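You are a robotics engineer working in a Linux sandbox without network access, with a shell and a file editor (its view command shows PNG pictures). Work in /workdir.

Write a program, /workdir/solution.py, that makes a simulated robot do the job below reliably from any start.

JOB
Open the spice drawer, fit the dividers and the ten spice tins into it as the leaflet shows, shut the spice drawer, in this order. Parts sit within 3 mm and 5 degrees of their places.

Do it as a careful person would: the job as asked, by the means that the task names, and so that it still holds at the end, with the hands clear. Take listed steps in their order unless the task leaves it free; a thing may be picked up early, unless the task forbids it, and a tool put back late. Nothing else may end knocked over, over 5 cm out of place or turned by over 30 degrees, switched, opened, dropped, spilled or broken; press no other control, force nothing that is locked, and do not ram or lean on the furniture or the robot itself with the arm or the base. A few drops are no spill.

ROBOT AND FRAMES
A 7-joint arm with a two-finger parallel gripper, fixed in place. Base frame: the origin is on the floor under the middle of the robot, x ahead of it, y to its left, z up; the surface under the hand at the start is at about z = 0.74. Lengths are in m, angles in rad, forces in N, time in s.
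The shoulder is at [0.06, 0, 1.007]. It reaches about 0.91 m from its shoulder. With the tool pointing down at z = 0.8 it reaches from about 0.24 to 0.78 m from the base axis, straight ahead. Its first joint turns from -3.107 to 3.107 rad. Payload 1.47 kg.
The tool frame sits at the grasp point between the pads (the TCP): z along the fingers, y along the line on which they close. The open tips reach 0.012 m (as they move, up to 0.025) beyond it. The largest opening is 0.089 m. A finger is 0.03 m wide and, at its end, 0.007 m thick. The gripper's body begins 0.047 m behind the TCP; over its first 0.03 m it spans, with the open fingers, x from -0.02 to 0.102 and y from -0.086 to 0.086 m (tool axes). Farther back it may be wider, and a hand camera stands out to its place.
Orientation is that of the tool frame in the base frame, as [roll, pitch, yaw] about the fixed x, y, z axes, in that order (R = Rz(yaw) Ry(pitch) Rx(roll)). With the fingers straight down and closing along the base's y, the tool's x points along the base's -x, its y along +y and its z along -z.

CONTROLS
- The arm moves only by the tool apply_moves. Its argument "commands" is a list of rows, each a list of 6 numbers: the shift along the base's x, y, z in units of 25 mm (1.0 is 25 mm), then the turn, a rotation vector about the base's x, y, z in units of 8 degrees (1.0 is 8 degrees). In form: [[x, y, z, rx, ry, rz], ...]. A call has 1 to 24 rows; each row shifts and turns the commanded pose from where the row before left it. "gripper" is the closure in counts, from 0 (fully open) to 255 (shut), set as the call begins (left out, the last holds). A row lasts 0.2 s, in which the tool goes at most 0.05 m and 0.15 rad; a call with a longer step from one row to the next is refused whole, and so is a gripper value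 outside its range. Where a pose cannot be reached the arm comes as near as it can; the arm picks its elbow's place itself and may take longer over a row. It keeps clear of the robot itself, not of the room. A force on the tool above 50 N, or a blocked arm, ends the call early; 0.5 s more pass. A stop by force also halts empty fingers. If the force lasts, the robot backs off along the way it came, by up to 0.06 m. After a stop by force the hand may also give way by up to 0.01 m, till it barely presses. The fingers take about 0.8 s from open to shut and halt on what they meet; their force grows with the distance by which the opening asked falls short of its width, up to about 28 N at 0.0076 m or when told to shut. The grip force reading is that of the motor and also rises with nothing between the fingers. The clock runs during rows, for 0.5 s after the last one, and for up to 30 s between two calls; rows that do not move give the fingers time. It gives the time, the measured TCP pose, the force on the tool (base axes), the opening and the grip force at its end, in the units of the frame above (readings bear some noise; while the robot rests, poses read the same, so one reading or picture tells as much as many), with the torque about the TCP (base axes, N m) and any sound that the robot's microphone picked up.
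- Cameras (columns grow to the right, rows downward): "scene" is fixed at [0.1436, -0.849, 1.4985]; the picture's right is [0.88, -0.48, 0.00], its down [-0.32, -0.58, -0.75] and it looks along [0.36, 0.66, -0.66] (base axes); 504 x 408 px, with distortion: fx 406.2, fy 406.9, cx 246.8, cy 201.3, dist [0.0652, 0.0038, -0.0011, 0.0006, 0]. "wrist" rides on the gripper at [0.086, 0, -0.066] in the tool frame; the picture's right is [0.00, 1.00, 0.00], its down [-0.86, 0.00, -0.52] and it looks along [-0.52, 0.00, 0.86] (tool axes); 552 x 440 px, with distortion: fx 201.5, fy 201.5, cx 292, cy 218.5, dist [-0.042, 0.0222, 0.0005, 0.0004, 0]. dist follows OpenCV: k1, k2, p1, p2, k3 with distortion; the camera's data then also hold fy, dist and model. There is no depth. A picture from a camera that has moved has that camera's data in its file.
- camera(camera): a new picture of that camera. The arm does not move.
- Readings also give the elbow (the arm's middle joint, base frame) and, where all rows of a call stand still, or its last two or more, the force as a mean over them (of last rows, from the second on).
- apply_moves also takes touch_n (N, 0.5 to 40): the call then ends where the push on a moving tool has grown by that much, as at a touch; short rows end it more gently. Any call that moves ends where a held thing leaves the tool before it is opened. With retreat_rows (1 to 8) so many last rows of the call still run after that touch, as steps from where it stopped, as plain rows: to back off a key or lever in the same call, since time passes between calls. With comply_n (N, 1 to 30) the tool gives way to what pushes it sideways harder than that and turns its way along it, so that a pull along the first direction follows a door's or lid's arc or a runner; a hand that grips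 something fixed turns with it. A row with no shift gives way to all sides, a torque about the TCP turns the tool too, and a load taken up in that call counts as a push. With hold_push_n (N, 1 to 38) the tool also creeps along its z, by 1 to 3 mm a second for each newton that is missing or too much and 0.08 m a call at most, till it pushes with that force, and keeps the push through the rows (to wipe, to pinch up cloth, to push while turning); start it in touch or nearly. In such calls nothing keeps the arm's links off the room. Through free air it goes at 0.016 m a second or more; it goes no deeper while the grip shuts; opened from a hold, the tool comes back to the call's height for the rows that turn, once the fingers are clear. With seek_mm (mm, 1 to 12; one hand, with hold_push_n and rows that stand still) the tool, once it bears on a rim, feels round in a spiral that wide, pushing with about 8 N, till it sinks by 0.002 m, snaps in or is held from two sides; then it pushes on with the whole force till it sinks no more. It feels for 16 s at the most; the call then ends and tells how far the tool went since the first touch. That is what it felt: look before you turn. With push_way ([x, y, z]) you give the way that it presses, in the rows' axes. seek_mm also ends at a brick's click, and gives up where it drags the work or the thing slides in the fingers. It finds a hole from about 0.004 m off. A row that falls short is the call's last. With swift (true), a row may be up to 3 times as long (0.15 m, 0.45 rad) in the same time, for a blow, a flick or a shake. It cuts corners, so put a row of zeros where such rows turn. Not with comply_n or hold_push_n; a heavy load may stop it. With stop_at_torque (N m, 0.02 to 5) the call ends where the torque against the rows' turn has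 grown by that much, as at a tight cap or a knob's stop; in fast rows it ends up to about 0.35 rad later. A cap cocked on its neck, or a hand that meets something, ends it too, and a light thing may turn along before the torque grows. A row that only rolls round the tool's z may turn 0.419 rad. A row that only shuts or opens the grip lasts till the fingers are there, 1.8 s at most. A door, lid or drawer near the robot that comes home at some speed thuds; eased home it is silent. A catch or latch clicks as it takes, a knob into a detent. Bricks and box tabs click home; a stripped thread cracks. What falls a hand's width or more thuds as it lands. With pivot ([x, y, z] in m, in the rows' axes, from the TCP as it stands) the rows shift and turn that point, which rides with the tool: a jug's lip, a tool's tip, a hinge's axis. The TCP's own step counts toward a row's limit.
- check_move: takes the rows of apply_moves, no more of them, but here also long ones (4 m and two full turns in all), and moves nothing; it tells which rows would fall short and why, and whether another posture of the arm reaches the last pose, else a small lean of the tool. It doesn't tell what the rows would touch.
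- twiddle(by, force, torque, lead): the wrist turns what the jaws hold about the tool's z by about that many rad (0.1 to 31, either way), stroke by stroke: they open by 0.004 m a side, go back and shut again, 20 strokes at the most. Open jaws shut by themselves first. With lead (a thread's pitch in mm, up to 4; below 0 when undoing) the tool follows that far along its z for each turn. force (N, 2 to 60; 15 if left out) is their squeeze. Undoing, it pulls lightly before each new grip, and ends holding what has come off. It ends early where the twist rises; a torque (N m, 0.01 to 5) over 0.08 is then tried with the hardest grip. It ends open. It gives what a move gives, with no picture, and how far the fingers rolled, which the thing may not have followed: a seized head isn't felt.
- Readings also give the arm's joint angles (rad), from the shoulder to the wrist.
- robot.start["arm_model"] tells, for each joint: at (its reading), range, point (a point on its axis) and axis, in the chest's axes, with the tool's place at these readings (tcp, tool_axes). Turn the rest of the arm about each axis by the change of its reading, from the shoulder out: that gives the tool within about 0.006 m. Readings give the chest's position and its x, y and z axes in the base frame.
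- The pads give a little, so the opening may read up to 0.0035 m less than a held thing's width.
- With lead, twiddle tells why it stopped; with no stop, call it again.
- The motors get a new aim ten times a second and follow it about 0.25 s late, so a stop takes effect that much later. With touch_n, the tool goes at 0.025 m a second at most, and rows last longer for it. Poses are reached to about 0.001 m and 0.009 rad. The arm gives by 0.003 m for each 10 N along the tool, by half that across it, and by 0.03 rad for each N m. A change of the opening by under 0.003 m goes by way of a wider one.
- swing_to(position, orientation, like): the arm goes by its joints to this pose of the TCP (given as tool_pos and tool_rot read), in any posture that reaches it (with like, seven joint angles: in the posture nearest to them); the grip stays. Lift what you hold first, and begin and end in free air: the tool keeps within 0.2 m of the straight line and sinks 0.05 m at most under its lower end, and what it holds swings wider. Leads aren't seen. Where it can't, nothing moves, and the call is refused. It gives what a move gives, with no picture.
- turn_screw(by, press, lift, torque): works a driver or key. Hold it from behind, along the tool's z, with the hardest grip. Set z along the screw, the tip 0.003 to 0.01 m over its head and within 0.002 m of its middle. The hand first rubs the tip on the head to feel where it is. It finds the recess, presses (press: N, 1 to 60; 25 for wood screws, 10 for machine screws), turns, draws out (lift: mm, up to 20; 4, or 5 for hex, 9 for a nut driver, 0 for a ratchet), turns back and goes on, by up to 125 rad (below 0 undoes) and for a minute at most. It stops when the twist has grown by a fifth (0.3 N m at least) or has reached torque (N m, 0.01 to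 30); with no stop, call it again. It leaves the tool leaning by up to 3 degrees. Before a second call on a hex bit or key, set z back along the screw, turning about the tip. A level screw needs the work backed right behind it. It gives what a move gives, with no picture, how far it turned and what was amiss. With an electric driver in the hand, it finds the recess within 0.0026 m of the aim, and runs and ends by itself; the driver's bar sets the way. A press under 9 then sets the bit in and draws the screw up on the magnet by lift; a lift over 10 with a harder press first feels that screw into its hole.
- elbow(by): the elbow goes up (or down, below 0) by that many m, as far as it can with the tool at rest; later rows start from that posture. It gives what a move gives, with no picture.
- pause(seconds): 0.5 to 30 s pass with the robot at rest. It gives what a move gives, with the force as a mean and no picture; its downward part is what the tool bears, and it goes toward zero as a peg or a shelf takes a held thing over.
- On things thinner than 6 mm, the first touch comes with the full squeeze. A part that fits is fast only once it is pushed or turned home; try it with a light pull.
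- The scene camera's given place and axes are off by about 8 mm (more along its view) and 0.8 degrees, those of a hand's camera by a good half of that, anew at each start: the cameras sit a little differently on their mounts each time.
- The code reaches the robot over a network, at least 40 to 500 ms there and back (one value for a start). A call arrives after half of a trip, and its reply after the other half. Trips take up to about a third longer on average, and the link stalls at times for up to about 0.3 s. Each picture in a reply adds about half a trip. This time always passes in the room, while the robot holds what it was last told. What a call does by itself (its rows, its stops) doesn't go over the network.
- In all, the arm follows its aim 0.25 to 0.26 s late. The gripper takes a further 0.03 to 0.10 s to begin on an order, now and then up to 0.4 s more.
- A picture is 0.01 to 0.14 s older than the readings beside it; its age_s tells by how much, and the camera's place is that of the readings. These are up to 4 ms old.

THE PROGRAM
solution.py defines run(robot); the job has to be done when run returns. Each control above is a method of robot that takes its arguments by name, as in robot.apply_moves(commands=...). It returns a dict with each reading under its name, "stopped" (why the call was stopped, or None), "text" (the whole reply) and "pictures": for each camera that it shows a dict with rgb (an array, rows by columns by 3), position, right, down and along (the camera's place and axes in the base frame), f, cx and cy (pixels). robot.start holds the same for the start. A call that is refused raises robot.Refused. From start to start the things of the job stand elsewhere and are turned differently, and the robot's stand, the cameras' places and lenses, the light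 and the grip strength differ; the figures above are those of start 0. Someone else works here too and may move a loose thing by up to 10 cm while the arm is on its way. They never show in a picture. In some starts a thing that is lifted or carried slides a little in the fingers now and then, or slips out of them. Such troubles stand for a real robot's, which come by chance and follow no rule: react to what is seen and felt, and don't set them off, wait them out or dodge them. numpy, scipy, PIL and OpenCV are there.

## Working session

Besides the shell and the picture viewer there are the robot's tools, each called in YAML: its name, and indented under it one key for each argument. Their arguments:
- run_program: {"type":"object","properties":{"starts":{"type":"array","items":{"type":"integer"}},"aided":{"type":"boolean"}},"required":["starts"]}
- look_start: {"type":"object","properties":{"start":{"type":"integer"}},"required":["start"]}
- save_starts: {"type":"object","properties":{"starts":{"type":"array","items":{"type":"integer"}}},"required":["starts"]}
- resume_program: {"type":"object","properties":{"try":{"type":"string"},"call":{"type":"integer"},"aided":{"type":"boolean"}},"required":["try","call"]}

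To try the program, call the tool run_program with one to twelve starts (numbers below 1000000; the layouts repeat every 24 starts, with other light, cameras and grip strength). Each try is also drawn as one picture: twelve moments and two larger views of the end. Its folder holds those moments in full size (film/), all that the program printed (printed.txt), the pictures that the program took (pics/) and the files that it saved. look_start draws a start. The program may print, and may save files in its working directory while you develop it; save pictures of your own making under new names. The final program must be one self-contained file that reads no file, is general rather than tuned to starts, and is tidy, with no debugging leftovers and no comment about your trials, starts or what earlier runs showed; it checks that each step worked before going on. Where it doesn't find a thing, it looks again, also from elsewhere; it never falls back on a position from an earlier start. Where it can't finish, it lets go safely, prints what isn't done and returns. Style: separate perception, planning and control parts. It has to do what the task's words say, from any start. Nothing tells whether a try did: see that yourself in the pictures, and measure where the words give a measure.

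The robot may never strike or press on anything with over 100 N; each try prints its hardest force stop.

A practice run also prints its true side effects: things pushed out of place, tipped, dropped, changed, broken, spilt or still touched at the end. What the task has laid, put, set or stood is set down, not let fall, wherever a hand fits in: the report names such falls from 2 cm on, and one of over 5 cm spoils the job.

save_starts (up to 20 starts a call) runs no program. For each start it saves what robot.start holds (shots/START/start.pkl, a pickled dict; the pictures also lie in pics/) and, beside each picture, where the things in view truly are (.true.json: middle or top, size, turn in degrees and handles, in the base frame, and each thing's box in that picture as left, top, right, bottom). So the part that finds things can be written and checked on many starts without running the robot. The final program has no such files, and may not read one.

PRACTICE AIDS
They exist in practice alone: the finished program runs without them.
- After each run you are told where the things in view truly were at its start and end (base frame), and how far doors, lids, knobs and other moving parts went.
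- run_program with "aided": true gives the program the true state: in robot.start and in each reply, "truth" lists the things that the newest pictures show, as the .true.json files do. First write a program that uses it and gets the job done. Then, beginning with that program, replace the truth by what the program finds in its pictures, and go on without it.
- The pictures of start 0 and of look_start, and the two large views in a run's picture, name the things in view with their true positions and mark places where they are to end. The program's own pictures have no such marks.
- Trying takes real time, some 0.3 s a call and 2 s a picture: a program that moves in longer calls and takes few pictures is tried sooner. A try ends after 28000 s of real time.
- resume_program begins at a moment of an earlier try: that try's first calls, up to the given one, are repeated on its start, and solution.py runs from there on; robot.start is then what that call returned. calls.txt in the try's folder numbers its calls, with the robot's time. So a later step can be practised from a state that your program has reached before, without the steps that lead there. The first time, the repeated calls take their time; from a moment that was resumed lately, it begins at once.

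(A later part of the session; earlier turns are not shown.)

View /workdir/pics/a.png

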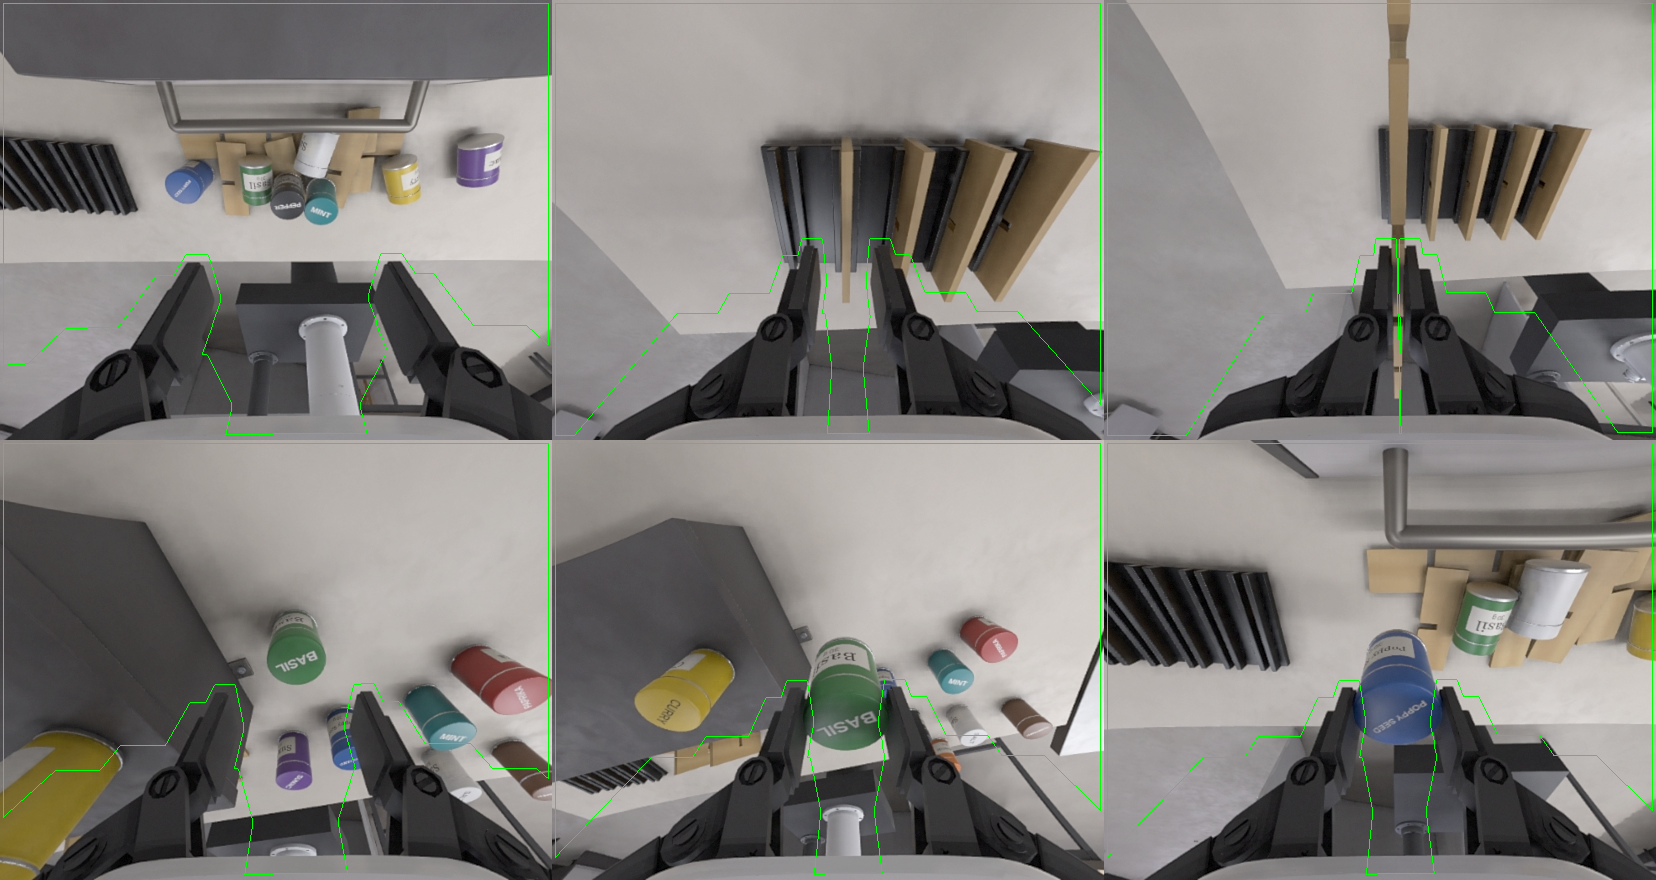

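```bash
cd /workdir; ls; wc -l src/*; cat src/a_base.py
```

```text
calib_sift.py
dev.py
dimfit.py
explib.py
fit22.pkl
geo.py
head.py
lib.py
mont.py
pics
runs
shots
show.py
solution.py
src
start0
truth.py
  257 src/a_base.py
  485 src/b_see.py
  742 total
"""Open the spice drawer, fit its dividers and ten tins as the leaflet shows, and shut it.

The file has five parts: measures of the parts, geometry, perception, planning and control, and
then the job that ties them together. Lengths are in m, angles in rad and forces in N.
"""
from dataclasses import dataclass, field
from itertools import product

import cv2
import numpy as np
from scipy import ndimage
from scipy.optimize import linear_sum_assignment
from scipy.spatial.transform import Rotation

# ======================================================================================
# Measures of the parts
# ======================================================================================
# The cabinet's frame has its origin under the middle of the shut drawer's handle, x into the
# cabinet, y to the left and z as in the base frame.

TABLE_Z = 0.74
TABLE_X, TABLE_Y = (-0.265, 0.43), (-0.635, 0.63)
CABINET_X, CABINET_HALF, CABINET_TOP, BOARD = (0.040, 0.252), 0.2053, 0.854, 0.014
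HANDLE_Z, HANDLE_HALF, HANDLE_RADIUS = 0.798, 0.129, 0.007
PANEL_X, PANEL_HALF, PANEL_Z = (0.0424, 0.0579), 0.1897, (0.747, 0.838)
TRAY_X, TRAY_HALF, TRAY_FLOOR, TRAY_TOP = (0.063, 0.186), 0.1575, 0.762, 0.8085
BACK_WALL, SIDE_WALL = 0.008, 0.0095
TRAY_MIDDLE = sum(TRAY_X) / 2
TRAVEL = 0.175
GUIDE_PITCH = 0.0642
LEAFLET_FOOT, LEAFLET_Y, LEAFLET_LEAN, LEAFLET_HEIGHT = 0.165, (0.22, 0.65), 0.546, 0.31
PLAN_PITCH = 0.0234

LONG, SHORT, THICK, HIGH, NOTCH = 0.313, 0.121, 0.006, 0.040, 0.007
RACK_HALF, RACK_FLOOR, RACK_TOP, RACK_PITCH, RIB_PAIR = (0.055, 0.103), 0.748, 0.760, 0.042, 0.018
TIN_RADIUS, TIN_HEIGHT, LID_HEIGHT = 0.023, 0.060, 0.014

# Lid colours, as red, green and blue relative to the table's.
TIN_COLOURS = {
    "paprika": (0.85, 0.27, 0.27), "basil": (0.39, 0.65, 0.43), "salt": (1.11, 1.17, 1.25),
    "sumac": (0.51, 0.36, 0.80), "curry": (1.08, 0.96, 0.28), "poppy seed": (0.29, 0.47, 0.91),
    "turmeric": (1.08, 0.59, 0.30), "pepper": (0.28, 0.29, 0.33), "mint": (0.34, 0.73, 0.82),
    "cinnamon": (0.55, 0.40, 0.32),
}

SHOULDER = np.array([0.06, 0.0, 1.007])
UPPER_ARM, FOREARM, WRIST_OFFSET, WRIST_TO_TCP = 0.2977, 0.3512, 0.076, 0.2467
FULL_OPENING = 0.089

# ======================================================================================
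# Geometry
# ======================================================================================

X, Y, Z = np.eye(3)


def wrap(angle):
    return (angle + np.pi) % (2 * np.pi) - np.pi


def turn(vector):
    """The rotation matrix of a rotation vector."""
    return cv2.Rodrigues(np.asarray(vector, float))[0]


def turn_vector(matrix):
    return Rotation.from_matrix(matrix).as_rotvec()


def unit(v):
    return v / (np.linalg.norm(v, axis=-1, keepdims=True) + 1e-12)


def heading(angle):
    return np.array([np.cos(angle), np.sin(angle), 0.0])


def bearing(point):
    """The direction in which the shoulder sees a point."""
    return np.arctan2(point[1] - SHOULDER[1], point[0] - SHOULDER[0])


@dataclass(frozen=True, eq=False)
class Pose:
    """A place p and axes R (as columns)."""
    p: np.ndarray
    R: np.ndarray

    @staticmethod
    def upright(x, y, z=0.0, yaw=0.0):
        return Pose(np.array([x, y, z], float), turn(yaw * Z))

    @property
    def yaw(self):
        return np.arctan2(self.R[1, 0], self.R[0, 0])

    def __matmul__(self, other):
        return Pose(self.p + self.R @ other.p, self.R @ other.R)

    def inverse(self):
        return Pose(-self.R.T @ self.p, self.R.T)

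    def world(self, local):
        return np.asarray(local, float) @ self.R.T + self.p

    def local(self, world):
        return (np.asarray(world, float) - self.p) @ self.R

    def shifted(self, by):
        return Pose(self.p + by, self.R)

    def at_height(self, z):
        return self.shifted((z - self.p[2]) * Z)

    def nudged(self, step):
        """Shifted by step[:3] and turned by step[3:], both in its own axes."""
        return self @ Pose(np.asarray(step[:3], float), turn(step[3:]))


def hand_pose(point, yaw, lean=0.0, way=None):
    """The tool at a point, its camera facing along yaw, its fingers leant towards way."""
    way = bearing(point) if way is None else way
    down = turn(yaw * Z) @ np.diag([-1.0, 1.0, -1.0])
    return Pose(np.asarray(point, float), turn(lean * heading(way - np.pi / 2)) @ down)


class Box:
    def __init__(self, pose, half):
        self.pose, self.half = pose, np.asarray(half, float)

    @staticmethod
    def between(frame, low, high):
        low, high = np.minimum(low, high), np.maximum(low, high)
        return Box(Pose(frame.world((low + high) / 2), frame.R), (high - low) / 2)

    def excess(self, points):
        return np.abs(self.pose.local(points)) - self.half

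    def distance(self, points):
        """Signed distance of points from the surface."""
        over = self.excess(points)
        return np.linalg.norm(np.maximum(over, 0), axis=-1) + np.minimum(over.max(-1), 0)

    def crossing(self, start, ways, half):
        """The part of each ray start + t * way that runs inside, as first and last t."""
        a, b = (-half - start) / (ways + 1e-12), (half - start) / (ways + 1e-12)
        return np.minimum(a, b).max(-1), np.maximum(a, b).min(-1)

    def hides(self, eye, points, skin=0.0005):
        start = self.pose.local(eye)
        first, last = self.crossing(start, self.pose.local(points) - start, self.half - skin)
        return (first < last) & (first < 1) & (last > 0)

    def corners(self):
        return self.pose.world(self.half * np.array(list(product((-1, 1), repeat=3))))

    def surface(self, step=0.01):
        ticks = [np.linspace(-h, h, int(2 * h / step) + 2) for h in self.half]
        grid = np.array(list(product(*ticks)))
        return self.pose.world(grid[(np.abs(grid) >= self.half - 1e-9).any(1)])


class Cylinder(Box):
    """Round about its pose's z; half is (radius, radius, half height)."""

    def excess(self, points):
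        q = self.pose.local(points)
        return np.stack([np.hypot(q[..., 0], q[..., 1]), np.abs(q[..., 2])], -1) - self.half[1:]

    def crossing(self, start, ways, half):
        first, last = super().crossing(start, ways, half)
        a, b = (ways[:, :2] ** 2).sum(1) + 1e-12, ways[:, :2] @ start[:2]
        root = np.sqrt(np.maximum(b * b - a * (start[:2] @ start[:2] - half[0] ** 2), 0))
        return np.maximum(first, (-b - root) / a), np.minimum(last, (-b + root) / a)

    def surface(self, step=0.01):
        return self.pose.world([self.half * (np.cos(a), np.sin(a), z)
                                for a in np.arange(16) * np.pi / 8 for z in (-1, -0.33, 0.33, 1)])


def tin_solid(pose):
    return Cylinder(pose, (TIN_RADIUS, TIN_RADIUS, TIN_HEIGHT / 2))


def divider_solid(pose, length):
    return Box(pose, (length / 2, THICK / 2, HIGH / 2))


def tip_reach(opening):
    """How far the fingertips stand out beyond the TCP; they swing on a parallelogram."""
    return np.sqrt(0.055 ** 2 - (opening / 2 - 0.009) ** 2) - 0.030


def hand_solids(tool, opening):
    """Boxes that enclose the fingers, their links, the gripper's body and its camera."""
    gap, tip = opening / 2, tip_reach(opening)
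    spans = [((-0.022, -0.062, -0.080), (0.022, 0.062, -0.047)),
             ((-0.040, -0.060, -0.150), (0.040, 0.060, -0.077)),
             ((0.060, -0.025, -0.095), (0.103, 0.025, -0.047))]
    for s in (-1, 1):
        spans += [((-0.015, s * gap, tip - 0.014), (0.015, s * (gap + 0.007), tip)),
                  ((-0.016, s * gap, tip - 0.040), (0.016, s * (gap + 0.014), tip - 0.014)),
                  ((-0.019, s * gap, tip - 0.058), (0.019, s * (gap + 0.028), tip - 0.038)),
                  ((-0.019, s * gap * 0.6, -0.060), (0.019, s * (gap + 0.042), tip - 0.046))]
    return [Box.between(tool, np.array(low), np.array(high)) for low, high in spans]


def drawer_frame(cabinet, slide):
    return cabinet.shifted(-slide * cabinet.R[:, 0])


def furniture_solids(cabinet, slide):
    """The cabinet, and the drawer's handle, front panel, floor and walls."""
    drawer, outer = drawer_frame(cabinet, slide), TRAY_HALF + SIDE_WALL
    back, r = TRAY_X[1] + BACK_WALL, HANDLE_RADIUS
    spans = [((-r, -HANDLE_HALF - r, HANDLE_Z - r), (r, HANDLE_HALF + r, HANDLE_Z + r)),
             ((PANEL_X[0], -PANEL_HALF, PANEL_Z[0]), (PANEL_X[1], PANEL_HALF, PANEL_Z[1])),
             ((PANEL_X[1], -outer, PANEL_Z[0]), (back, outer, TRAY_FLOOR)),
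             ((PANEL_X[1], -outer, TRAY_FLOOR), (TRAY_X[0], outer, TRAY_TOP)),
             ((TRAY_X[1], -outer, TRAY_FLOOR), (back, outer, TRAY_TOP))]
    for s in (-1, 1):
        spans += [((PANEL_X[1], s * TRAY_HALF, TRAY_FLOOR), (back, s * outer, TRAY_TOP)),
                  ((0, s * HANDLE_HALF - r, HANDLE_Z - r), (PANEL_X[0], s * HANDLE_HALF + r, HANDLE_Z + r))]
    case = Box.between(cabinet, np.array([CABINET_X[0], -CABINET_HALF, TABLE_Z]),
                       np.array([CABINET_X[1], CABINET_HALF, CABINET_TOP]))
    return [case] + [Box.between(drawer, np.array(low), np.array(high)) for low, high in spans]


def leaflet_frame(cabinet):
    """x runs to the reader's right and y down the sheet, from the middle of its foot."""
    down = -np.array([np.sin(LEAFLET_LEAN), 0, np.cos(LEAFLET_LEAN)])
    return cabinet @ Pose(np.array([LEAFLET_FOOT, np.mean(LEAFLET_Y), TABLE_Z]),
                          np.column_stack([-Y, down, np.cross(-Y, down)]))


def divider_places(drawer):
    """Where the long divider and the four short ones belong, with their lengths."""
    z = TRAY_FLOOR + HIGH / 2
    places = [(drawer @ Pose.upright(TRAY_MIDDLE, 0, z, np.pi / 2), LONG)]
    return places + [(drawer @ Pose.upright(TRAY_MIDDLE, (k - 1.5) * GUIDE_PITCH, z), SHORT) for k in range(4)]


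def cell_place(drawer, row, column):
    """The middle of a tin in its cell; row 0 is at the back and column 0 on the left."""
    from_middle = (TRAY_X[1] - TRAY_MIDDLE + THICK / 2) / 2
    return drawer @ Pose.upright(TRAY_MIDDLE + from_middle * (1 - 2 * row), (2 - column) * GUIDE_PITCH,
                                 TRAY_FLOOR + TIN_HEIGHT / 2)


def rack_slot(rack, index):
    """The middle of a divider in one of the rack's five slots; the rack's x runs along them."""
    return rack @ Pose.upright(0, (index - 2) * RACK_PITCH, RACK_FLOOR + HIGH / 2)


def rack_solid(rack):
    return Box.between(rack, np.array([-RACK_HALF[0], -RACK_HALF[1], TABLE_Z]), np.array([*RACK_HALF, RACK_TOP]))
```

```bash
cd /workdir; cat src/b_see.py
```

```text
# ======================================================================================
# Perception: pictures
# ======================================================================================

class Camera:
    """A camera's error on its mount: a shift and a turn in its own axes."""

    def __init__(self):
        self.error = np.zeros(6)


class View:
    """One picture. A wrist picture also knows the tool's pose and where the hand blocks the sight."""

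    def __init__(self, picture, camera, on_tool=None, opening=0.0):
        self.rgb = np.asarray(picture["rgb"], np.float32)
        self.camera = camera
        self.given = Pose(np.array(picture["position"], float),
                          Rotation.from_matrix(np.column_stack(
                              [picture[k] for k in ("right", "down", "along")])).as_matrix())
        self.focal = np.array([picture["f"], picture.get("fy", picture["f"])], float)
        self.centre = np.array([picture["cx"], picture["cy"]], float)
        self.dist = np.array(picture.get("dist", np.zeros(5)), float)
        self.tool = None if on_tool is None else self.given @ on_tool.inverse()
        self.usable = np.zeros(self.rgb.shape[:2], np.uint8)
        self.usable[3:-3, 3:-3] = 1
        if self.tool is not None:
            self.mask_hand(opening)

    def mask_hand(self, opening):
        hand = np.zeros_like(self.usable)
        for solid in hand_solids(self.tool, opening):
            if self.tool.local(solid.pose.p)[0] < 0.04:
                outline = cv2.convexHull(self.project(solid.corners()).astype(np.float32))
                cv2.fillConvexPoly(hand, np.round(outline).astype(np.int32), 1)
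        margin = 7 if self.camera.error.any() else 21
        self.usable[cv2.dilate(hand, np.ones((margin, margin), np.uint8)) > 0] = 0

    def pose(self, error=None):
        return self.given.nudged(self.camera.error if error is None else error)

    @property
    def eye(self):
        return self.pose().p

    def project(self, points, error=None):
        q = self.pose(error).local(points)
        x, y = np.moveaxis(q[..., :2] / np.maximum(q[..., 2:], 1e-3), -1, 0)
        r2 = np.minimum(x * x + y * y, 5.0)
        k1, k2, p1, p2, k3 = self.dist
        radial = 1 + r2 * (k1 + r2 * (k2 + r2 * k3))
        bent = np.stack([x * radial + 2 * p1 * x * y + p2 * (r2 + 2 * x * x),
                         y * radial + 2 * p2 * x * y + p1 * (r2 + 2 * y * y)], -1)
        return np.clip(bent * self.focal + self.centre, -1e4, 1e4)

    def sees(self, points, solids=()):
        """Which of these points are in the picture and hidden neither by the hand nor by the solids."""
        points = np.asarray(points, float)
        flat, eye = points.reshape(-1, 3), self.eye
        pixels = np.clip(np.round(self.project(flat)).astype(int), 0, np.array(self.usable.shape[::-1]) - 1)
        seen = (self.usable[pixels[:, 1], pixels[:, 0]] > 0) & (self.pose().local(flat)[:, 2] > 0.01)
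        for solid in solids:
            seen[seen] = ~solid.hides(eye, flat[seen])
        return seen.reshape(points.shape[:-1])

    def pick(self, pixels):
        pixels = np.asarray(pixels, np.float32)
        grid = pixels.reshape(-1, pixels.shape[-2], 2)
        values = cv2.remap(self.rgb, grid, None, cv2.INTER_CUBIC, borderMode=cv2.BORDER_REPLICATE)
        return values.reshape(pixels.shape[:-1] + (3,))

    def colours(self, points):
        return self.pick(self.project(points))


class Plane:
    """A grid on the xy plane of a frame, onto which pictures are rectified."""

    def __init__(self, frame, x_range, y_range, step):
        self.frame, self.step = frame, step
        x, y = np.meshgrid(np.arange(*x_range, step), np.arange(*y_range, step))
        self.points = frame.world(np.stack([x, y, np.zeros_like(x)], -1))

    def edge_field(self, view, solids=(), faint=0.02):
        """Edge directions as doubled angles (complex, of size 0 to 1), and where the view sees the plane."""
        seen = view.sees(self.points, solids)
        image = np.log(cv2.GaussianBlur(np.maximum(view.colours(self.points), 0), (0, 0), 0.8) + 25)
        slope = (cv2.Sobel(image, -1, 1, 0) + 1j * cv2.Sobel(image, -1, 0, 1)) / 8
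        directions = (slope ** 2).sum(-1) / ((np.abs(slope) ** 2).sum(-1) + faint ** 2)
        return directions * seen, seen

    def stamp(self, offsets, weights):
        """A correlation kernel with these weights at these xy offsets."""
        half = int(np.abs(offsets).max() / self.step) + 2
        kernel = np.zeros((2 * half + 1,) * 2, np.asarray(weights).dtype)
        columns, rows = (np.round(offsets[:, :2] / self.step).astype(int) + half).T
        np.add.at(kernel, (rows, columns), weights)
        return kernel / len(offsets)

    def mean_over(self, image, offsets):
        """At each grid point, the mean of the image over a pattern of offsets."""
        return correlate(image, self.stamp(offsets, np.ones(len(offsets))))

    def agreement(self, directions, offsets, normals):
        """At each grid point, how well the edges there follow an outline with these normal angles."""
        kernel = self.stamp(offsets, np.exp(2j * normals))
        return correlate(directions.real, kernel.real) + correlate(directions.imag, kernel.imag)

    def peaks(self, score, apart, least):
        """Local maxima as (score, point), the best first."""
        tops = (score == ndimage.maximum_filter(score, int(2 * apart / self.step) + 1)) & (score > least)
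        return sorted(zip(score[tops], self.points[tops]), key=lambda peak: -peak[0])


def correlate(image, kernel):
    return cv2.filter2D(image.astype(np.float32), -1, kernel.astype(np.float32), borderType=cv2.BORDER_CONSTANT)


def circle(radius, count=48):
    angles = np.arange(count) * 2 * np.pi / count
    return radius * np.column_stack([np.cos(angles), np.sin(angles), 0 * angles]), angles


def disc(radius):
    return np.vstack([circle(radius * share, count)[0] for share, count in ((0.35, 8), (0.7, 16), (1, 24))])


# ======================================================================================
# Perception: fitting models to edges
# ======================================================================================

def lines(segments, step):
    """Points along segments, each with its segment's direction."""
    points, tangents = [], []
    for start, end in np.asarray(segments, float):
        count = max(2, int(np.linalg.norm(end - start) / step + 0.01))
        points.append(start + np.outer((np.arange(count) + 0.5) / count, end - start))
        tangents.append(np.tile(unit(end - start), (count, 1)))
    return np.vstack(points), np.vstack(tangents)


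def find_edges(view, pixels, normals, reach):
    """For each pixel, the offset along its normal of the best edge within reach, and whether there is one."""
    offsets = np.arange(-reach - 1, reach + 1.01, 0.25)
    along = normals[:, None, ::-1] * (-1, 1)
    ladder = pixels[:, None] + offsets[None, :, None] * normals[:, None]
    profile = np.mean([view.pick(ladder + k * along) for k in (-1.2, 0, 1.2)], 0)
    slope = 4 * np.linalg.norm(ndimage.gaussian_filter1d(profile, 2.5, axis=1, order=1, mode="nearest"), axis=2)
    before, here, after = slope[:, 2:-4], slope[:, 3:-3], slope[:, 4:-2]
    merit = np.where((here >= before) & (here > after), np.sqrt(here), 0) * np.exp(-0.5 * (offsets[3:-3] / reach) ** 2)
    best = np.arange(len(pixels)), merit.argmax(1)
    a, b, c = before[best], here[best], after[best]
    found = (merit[best] > 0) & (b > 1.5 + 0.02 * profile.mean((1, 2)))
    return offsets[3:-3][best[1]] + 0.25 * np.clip(0.5 * (a - c) / (a - 2 * b + c - 1e-9), -1, 1), found


@dataclass
class Fit:
    values: np.ndarray
    support: float      # share of the model's visible outline that lies on an edge
    count: int          # visible points on the outline


def fit_edges(views, outline, start, spread, reaches, solids=lambda values, view: (), camera=None):
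    """Adjust a model's values, within about their spread, till its outline lies on the views' edges.

    outline(values, view) gives points and tangents; solids(values, view) gives what may hide them.
    With a camera, that camera's error on its mount is adjusted along with the values.
    """
    size = len(start)
    x, prior, spread = np.array(start, float), np.array(start, float), np.array(spread, float)
    if camera is not None:
        x, prior, spread = np.r_[x, camera.error], np.r_[prior, np.zeros(6)], np.r_[spread, [0.004] * 3, [0.008] * 3]
    marks, count = [], 0

    def misses(x):
        error = None if camera is None else x[size:]
        return np.concatenate([((view.project(outline(x[:size], view)[0][index], error) - edge) * normal).sum(1)
                               for view, index, edge, normal in marks])

    for reach in reaches:
        marks, count = [], 0
        for view in views:
            points, tangents = outline(x[:size], view)
            pixels = view.project(points)
            along = view.project(points + 1e-3 * tangents) - pixels
            index = np.flatnonzero(view.sees(points, solids(x[:size], view)) & (np.linalg.norm(along, axis=1) > 0.05))
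            if len(index):
                normals = unit(along[index])[:, ::-1] * (-1, 1)
                offsets, found = find_edges(view, pixels[index], normals, reach)
                marks.append((view, index[found], (pixels[index] + offsets[:, None] * normals)[found], normals[found]))
                count += len(index)
        if sum(len(mark[1]) for mark in marks) < 2 * len(x):
            return Fit(x[:size], 0.0, count)
        miss = misses(x)
        slopes = np.column_stack([(misses(x + 1e-4 * step) - miss) / 1e-4 for step in np.eye(len(x))])
        step = np.zeros(len(x))
        for _ in range(8):
            weighted = slopes.T / (1 + ((miss + slopes @ step) / max(0.25 * reach, 0.4)) ** 2)
            step = -np.linalg.solve(weighted @ slopes + np.diag(spread ** -2), weighted @ miss + (x - prior) / spread ** 2)
        x = x + step
        if camera is not None:
            camera.error = x[size:]
    return Fit(x[:size], float((np.abs(misses(x)) < 0.9).sum() / count), count)


def fit_pose(views, guess, outline, spread, reaches, solids=(), own_solid=None):
    """Fit a rigid thing. outline(eye) is in its own frame; spread covers its shift and turn, 0 meaning held fixed."""
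    free = np.flatnonzero(spread)
    shapes = {view: outline(guess.local(view.eye)) for view in views}

    def pose(values):
        return guess.nudged(np.bincount(free, values, 6))

    def placed(values, view):
        at, (points, tangents) = pose(values), shapes[view]
        return at.world(points), tangents @ at.R.T

    def hiding(values, view):
        return [*solids, own_solid(pose(values))] if own_solid else solids

    fit = fit_edges(views, placed, np.zeros(len(free)), np.asarray(spread)[free], reaches, hiding)
    return pose(fit.values), fit


def rod_outline(start, end, radius, eye):
    """The two lines along which a round rod is seen against its background."""
    start, end = np.array(start, float), np.array(end, float)
    axis = unit(end - start)
    towards = (eye - start) - axis * (axis @ (eye - start))
    cosine = min(radius / (np.linalg.norm(towards) + 1e-9), 1.0)
    sides = [radius * (cosine * unit(towards) + s * np.sqrt(1 - cosine ** 2) * np.cross(axis, unit(towards))) for s in (-1, 1)]
    return [(start + side, end + side) for side in sides]


def rectangle(x_range, half_width, z):
    corners = [(x_range[0], -half_width, z), (x_range[0], half_width, z), (x_range[1], half_width, z), (x_range[1], -half_width, z)]
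    return [(corners[k - 1], corners[k]) for k in range(4)]


# ======================================================================================
# Perception: the cabinet and its drawer
# ======================================================================================

def search_cabinet(view, near=None):
    """Find the cabinet's dark top, anywhere within reach or near a guess. Gives its frame and a score up to 1."""
    middle, half_depth = np.mean(CABINET_X), np.ptp(CABINET_X) / 2
    if near is None:
        plane = Plane(Pose.upright(0, 0, CABINET_TOP), (-1.1, 1.2), (-1.15, 1.15), 0.007)
        yaws = np.radians(np.arange(0, 180, 3))
    else:
        plane = Plane(Pose.upright(*near.world((middle, 0, CABINET_TOP))), (-0.34, 0.34), (-0.34, 0.34), 0.004)
        yaws = near.yaw + np.radians(np.arange(-9, 9.1, 1.5))
    directions, seen = plane.edge_field(view)
    directions = ndimage.gaussian_filter(directions, 1.0) * 1.3
    grey = view.colours(plane.points).mean(-1)
    dark = seen & (grey < 0.62 * np.percentile(view.rgb.mean(-1), 75))
    distance = np.hypot(plane.points[..., 0], plane.points[..., 1])
    rim, tangents = lines(rectangle((-half_depth, half_depth), CABINET_HALF, 0), plane.step)
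    inside = np.array(list(product(np.linspace(-0.85, 0.85, 9) * half_depth, np.linspace(-0.9, 0.9, 17) * CABINET_HALF, [0])))
    best = (-1.0, None)
    for yaw in yaws:
        R = turn(yaw * Z)
        score = plane.agreement(directions, rim @ R.T, np.arctan2(tangents[:, 1], tangents[:, 0]) + yaw + np.pi / 2)
        score *= plane.mean_over(dark, inside @ R.T) * ((distance > 0.45) & (distance < 1.0))
        if score.max() > best[0]:
            centre = plane.points.reshape(-1, 3)[score.argmax()]
            away = yaw if heading(yaw) @ centre > 0 else yaw + np.pi
            best = (float(score.max()), Pose.upright(*(centre - middle * heading(away))[:2], 0, away))
    return best[1], best[0]


def furniture_outline(slide, eye):
    """Clear edges of the cabinet and of the drawer, in the cabinet's frame."""
    fixed = rectangle(CABINET_X, CABINET_HALF, CABINET_TOP)
    fixed.append(rectangle(CABINET_X, PANEL_HALF, CABINET_TOP - BOARD)[1])
    eye = eye + slide * X
    moving = rod_outline((0, 0.012 - HANDLE_HALF, HANDLE_Z), (0, HANDLE_HALF - 0.012, HANDLE_Z), HANDLE_RADIUS, eye)
    for s in (-1, 1):
        moving += rod_outline((0.01, s * HANDLE_HALF, HANDLE_Z), (PANEL_X[0] - 0.006, s * HANDLE_HALF, HANDLE_Z), HANDLE_RADIUS, eye)
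    if slide > TRAVEL / 2:
        moving += rectangle(PANEL_X, PANEL_HALF, PANEL_Z[1])
        for x, half in ((TRAY_X[1], TRAY_HALF), (TRAY_X[1] + BACK_WALL, TRAY_HALF + SIDE_WALL)):
            moving += [edge for k, edge in enumerate(rectangle((TRAY_X[0], x), half, TRAY_TOP)) if k != 1]
    return np.array(fixed), np.array(moving) - slide * X


def furniture_edges(cabinet, slide, view):
    points, tangents = lines(np.vstack(furniture_outline(slide, cabinet.local(view.eye))), 0.005)
    return cabinet.world(points), tangents @ cabinet.R.T


def furniture_hiders(cabinet, slide):
    case, _, *drawer = furniture_solids(cabinet, slide)
    return [case, *drawer[:5], drawer[6]]


def calibrate(shut_views, open_views, cabinet, slide, reaches, solids=()):
    """Fit the cabinet's frame, the drawer's slide and the wrist camera's mount to views from several sides."""
    def state(values, view):
        return Pose.upright(values[0], values[1], 0, values[2]), values[3] if view in open_views else 0.0

    views = [*shut_views, *open_views]
    fit = fit_edges(views, lambda values, view: furniture_edges(*state(values, view), view),
                    [*cabinet.p[:2], cabinet.yaw, slide], [0.02, 0.02, 0.05, 0.01], reaches,
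                    lambda values, view: [*furniture_hiders(*state(values, view)), *solids], views[0].camera)
    return state(fit.values, None)[0], fit.values[3], fit


def measure_slide(view, cabinet, slide, solids=(), reaches=(5, 3, 2)):
    """How far the drawer stands out, given a guess within a few millimetres."""
    def outline(values, view):
        points, tangents = lines(furniture_outline(slide, cabinet.local(view.eye))[1], 0.005)
        across = np.abs(tangents[:, 1]) > 0.9
        return cabinet.world(points[across] + (slide - values[0]) * X), tangents[across] @ cabinet.R.T

    fit = fit_edges([view], outline, [slide], [0.01], reaches,
                    lambda values, view: [*furniture_hiders(cabinet, values[0]), *solids])
    return fit.values[0], fit


def table_colour(views, cabinet, slide):
    plane = Plane(cabinet.at_height(TABLE_Z), (TABLE_X[0] + 0.03, 0.15), (TABLE_Y[0] + 0.03, TABLE_Y[1] - 0.03), 0.01)
    solids = furniture_solids(cabinet, slide)
    return np.median(np.vstack([view.colours(plane.points)[view.sees(plane.points, solids)] for view in views]), 0)


# ======================================================================================
# Perception: tins
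# ======================================================================================

def colour_miss(colour, name):
    """How unlike a tin's lid a relative colour is; shade and a white sheen count for little."""
    colour, lid = np.asarray(colour, float), np.array(TIN_COLOURS[name])
    basis = np.column_stack([0.16 * lid, 0.07 * np.array(TIN_COLOURS["salt"])])
    covariance = basis @ basis.T + 0.03 ** 2 * np.eye(3)
    miss = colour - lid
    return np.sqrt(np.einsum("...i,ij,...j", miss, np.linalg.inv(covariance), miss))


def lid_colour(views, top, white, solids=()):
    points = top + disc(0.75 * TIN_RADIUS)
    samples = np.vstack([view.colours(points)[view.sees(points, solids)] for view in views])
    return np.median(samples, 0) / white if len(samples) > 8 else np.full(3, 9.0)


def search_lids(views, plane, solids):
    """Round outlines of a lid's size on a plane, as (score, middle)."""
    rim, angles = circle(TIN_RADIUS - 0.0005, 72)
    total, weight = 0.0, 0.0
    for view in views:
        directions, seen = plane.edge_field(view, solids, 0.012)
        sight = view.eye - plane.points
        sharpness = np.abs(sight[..., 2]) / (sight ** 2).sum(-1) ** 1.5
        sharpness *= plane.mean_over(seen, rim) > 0.6
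        total += sharpness * plane.agreement(directions, rim, angles)
        weight += sharpness * plane.mean_over(seen, rim)
    return plane.peaks(total / (weight + 0.2), 0.03, 0.25)[:30]


def name_lids(views, lids, names, white, solids):
    """Match names to lids by colour. Gives each matched tin's pose."""
    if not lids or not names:
        return {}
    colours = [lid_colour(views, top, white, solids) for _, top in lids]
    costs = np.array([[colour_miss(colour, name) + 8 * max(0.7 - score, 0) for (score, _), colour in zip(lids, colours)]
                      for name in names])
    return {names[i]: Pose.upright(*(lids[j][1] - TIN_HEIGHT / 2 * Z))
            for i, j in zip(*linear_sum_assignment(np.minimum(costs, 7))) if costs[i, j] < 6}


def tin_outline(eye):
    """The lid's rim and the tin's two sides, in its own frame."""
    rim, angles = circle(TIN_RADIUS - 0.0004)
    sides = lines(rod_outline((0, 0, 0.004 - TIN_HEIGHT / 2), (0, 0, TIN_HEIGHT / 2 - 0.002), TIN_RADIUS, eye), 0.003)
    tangents = np.column_stack([-np.sin(angles), np.cos(angles), 0 * angles])
    return np.vstack([rim + (TIN_HEIGHT / 2 - 0.0004) * Z, sides[0]]), np.vstack([tangents, sides[1]])


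def fit_standing_tin(views, guess, solids):
    return fit_pose(views, guess, tin_outline, (0.005, 0.005, 0, 0, 0, 0), (4, 3, 2), solids)


# ======================================================================================
# Perception: dividers and their rack
# ======================================================================================

def woodiness(colours, white):
    """From 0 to 1, how much each colour looks like a divider's."""
    red, green, blue = np.moveaxis(np.maximum(colours, 1) / white, -1, 0)
    return (np.clip((0.82 - blue / red) / 0.15, 0, 1) * np.clip((blue / red - 0.22) / 0.1, 0, 1)
            * np.clip((0.17 - np.abs(green / red - 0.8)) / 0.06, 0, 1) * np.clip((red - 0.25) / 0.15, 0, 1))


def search_rack(view, plane, filled, yaws, white, solids):
    """Find the rack by the dividers in its filled slots (slot: length). Gives its frame and a score up to 1."""
    upper, lower = (plane.points + (z - plane.frame.p[2]) * Z for z in (RACK_FLOOR + HIGH - 0.001, RACK_TOP + 0.004))
    wood = np.minimum(*(woodiness(view.colours(points), white) * view.sees(points, solids) for points in (upper, lower)))

    def pattern(start, end, aside):
        return lines([((s * (length / 2 * start[0] + start[1]), (slot - 2) * RACK_PITCH + y, 0),
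                       (s * (length / 2 * end[0] + end[1]), (slot - 2) * RACK_PITCH + y, 0))
                      for slot, length in filled.items() for s in (-1, 1) for y in aside], plane.step)[0]

    on = pattern((0, 0), (1, 0), (-0.0015, 0.0015))
    beside, beyond = pattern((0, 0), (1, 0), (-0.013, 0.013)), pattern((1, 0.002), (1, 0.022), (0,))
    best = (-1.0, None)
    for yaw in yaws:
        R = turn((yaw - plane.frame.yaw) * Z)
        score = plane.mean_over(wood, on @ R.T) - 0.4 * (plane.mean_over(wood, beside @ R.T) + plane.mean_over(wood, beyond @ R.T))
        if score.max() > best[0]:
            best = (float(score.max()), Pose.upright(*plane.points.reshape(-1, 3)[score.argmax()][:2], 0, yaw))
    return best[1], best[0]


def divider_outline(length):
    """Edges of a divider in its own frame: x along it and z up. The long one has notches on top."""
    x, y, z = length / 2, THICK / 2, HIGH / 2
    notches = [(k - 1.5) * GUIDE_PITCH + s * NOTCH / 2 for k in range(4) for s in (-1, 1)] if length == LONG else []
    stops = [-x, *notches, x]
    along = [((a + 0.001, s * y, z), (b - 0.001, s * y, z)) for a, b in zip(stops[::2], stops[1::2]) for s in (-1, 1)]
    upright = [((e * x, s * y, -z + 0.002), (e * x, s * y, z - 0.002)) for e in (-1, 1) for s in (-1, 1)]
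    across = [((at, -0.6 * y, z), (at, 0.6 * y, z)) for at in stops]
    across += [((e * x, -0.6 * y, -z), (e * x, 0.6 * y, -z)) for e in (-1, 1)]
    parts = lines(along, 0.004), lines(upright, 0.004), lines(across, 0.0006)
    return tuple(np.vstack(part) for part in zip(*parts))


def fit_divider(views, guess, length, spread, solids, reaches=(5, 3, 2)):
    outline = divider_outline(length)
    return fit_pose(views, guess, lambda eye: outline, spread, reaches, solids, lambda pose: divider_solid(pose, length))


def rack_outline(eye):
    """The ends and top edges of the rack's ribs, and the rim of its base."""
    edges = [edge for slot in range(5) for s in (-1, 1) for edge in np.array(
        rectangle((-RACK_HALF[0], RACK_HALF[0]), 0.0027, RACK_TOP)) + ((slot - 2) * RACK_PITCH + s * (RIB_PAIR / 2 - 0.0027)) * Y]
    return lines(edges + rectangle((-RACK_HALF[0], RACK_HALF[0]), RACK_HALF[1], RACK_FLOOR), 0.004)


def search_bare_rack(view, plane, yaws, white, solids):
    """Find the rack as a black patch of its size. Gives its frame and a score up to 1."""
    black = (view.colours(plane.points) / white).mean(-1) < 0.5
    seen = view.sees(plane.points, solids)
    inside = np.array(list(product(np.linspace(-1, 1, 23) * RACK_HALF[0], np.linspace(-1, 1, 43) * RACK_HALF[1], [0])))
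    around = np.vstack([lines(rectangle((-RACK_HALF[0] - d, RACK_HALF[0] + d), RACK_HALF[1] + d, 0), plane.step)[0]
                        for d in (0.003, 0.007, 0.011)])
    best = (-1.0, None)
    for yaw in yaws:
        R = turn((yaw - plane.frame.yaw) * Z)
        score = plane.mean_over(black & seen, inside @ R.T) - plane.mean_over(black & seen, around @ R.T)
        if score.max() > best[0]:
            best = (float(score.max()), Pose.upright(*plane.points.reshape(-1, 3)[score.argmax()][:2], 0, yaw))
    return best[1], best[0]


# ======================================================================================
# Perception: the leaflet
# ======================================================================================

def read_plan(view, cabinet, white):
    """The tins' names from the leaflet's view from above, back row first and left to right, or None."""
    plane = Plane(leaflet_frame(cabinet), (-0.12, 0.36), (-0.24, 0.09), 0.001)
    directions, _ = plane.edge_field(view, faint=0.015)
    grid = np.array([((column - 2) * PLAN_PITCH, (row - 0.5) * PLAN_PITCH, 0) for row in range(2) for column in range(5)])
    best = (-1.0, None, None)
    for scale in np.arange(0.7, 1.41, 0.035):
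        rim, angles = circle(0.37 * PLAN_PITCH * scale)
        roundness = cv2.GaussianBlur(plane.agreement(directions, rim, angles), (0, 0), 1.0)
        for skew in np.radians(np.arange(-8, 8.1, 2)):
            spots = scale * grid @ turn(skew * Z).T
            score = plane.mean_over(roundness, spots)
            if score.max() > best[0]:
                best = (score.max(), plane.points.reshape(-1, 3)[score.argmax()] + spots @ plane.frame.R.T, scale)
    score, spots, scale = best
    patch = disc(0.22 * PLAN_PITCH * scale) @ plane.frame.R.T
    colours = np.array([np.median(view.colours(spot + patch), 0) for spot in spots]) / white
    colours *= np.mean(list(TIN_COLOURS.values())) / colours.mean()
    names = list(TIN_COLOURS)
    costs = np.column_stack([colour_miss(colours, name) for name in names])
    rows, columns = linear_sum_assignment(costs)
    clear = score > 0.3 and costs[rows, columns].max() < 6 and view.sees(spots).all()
    return [names[k] for k in columns] if clear else None
```

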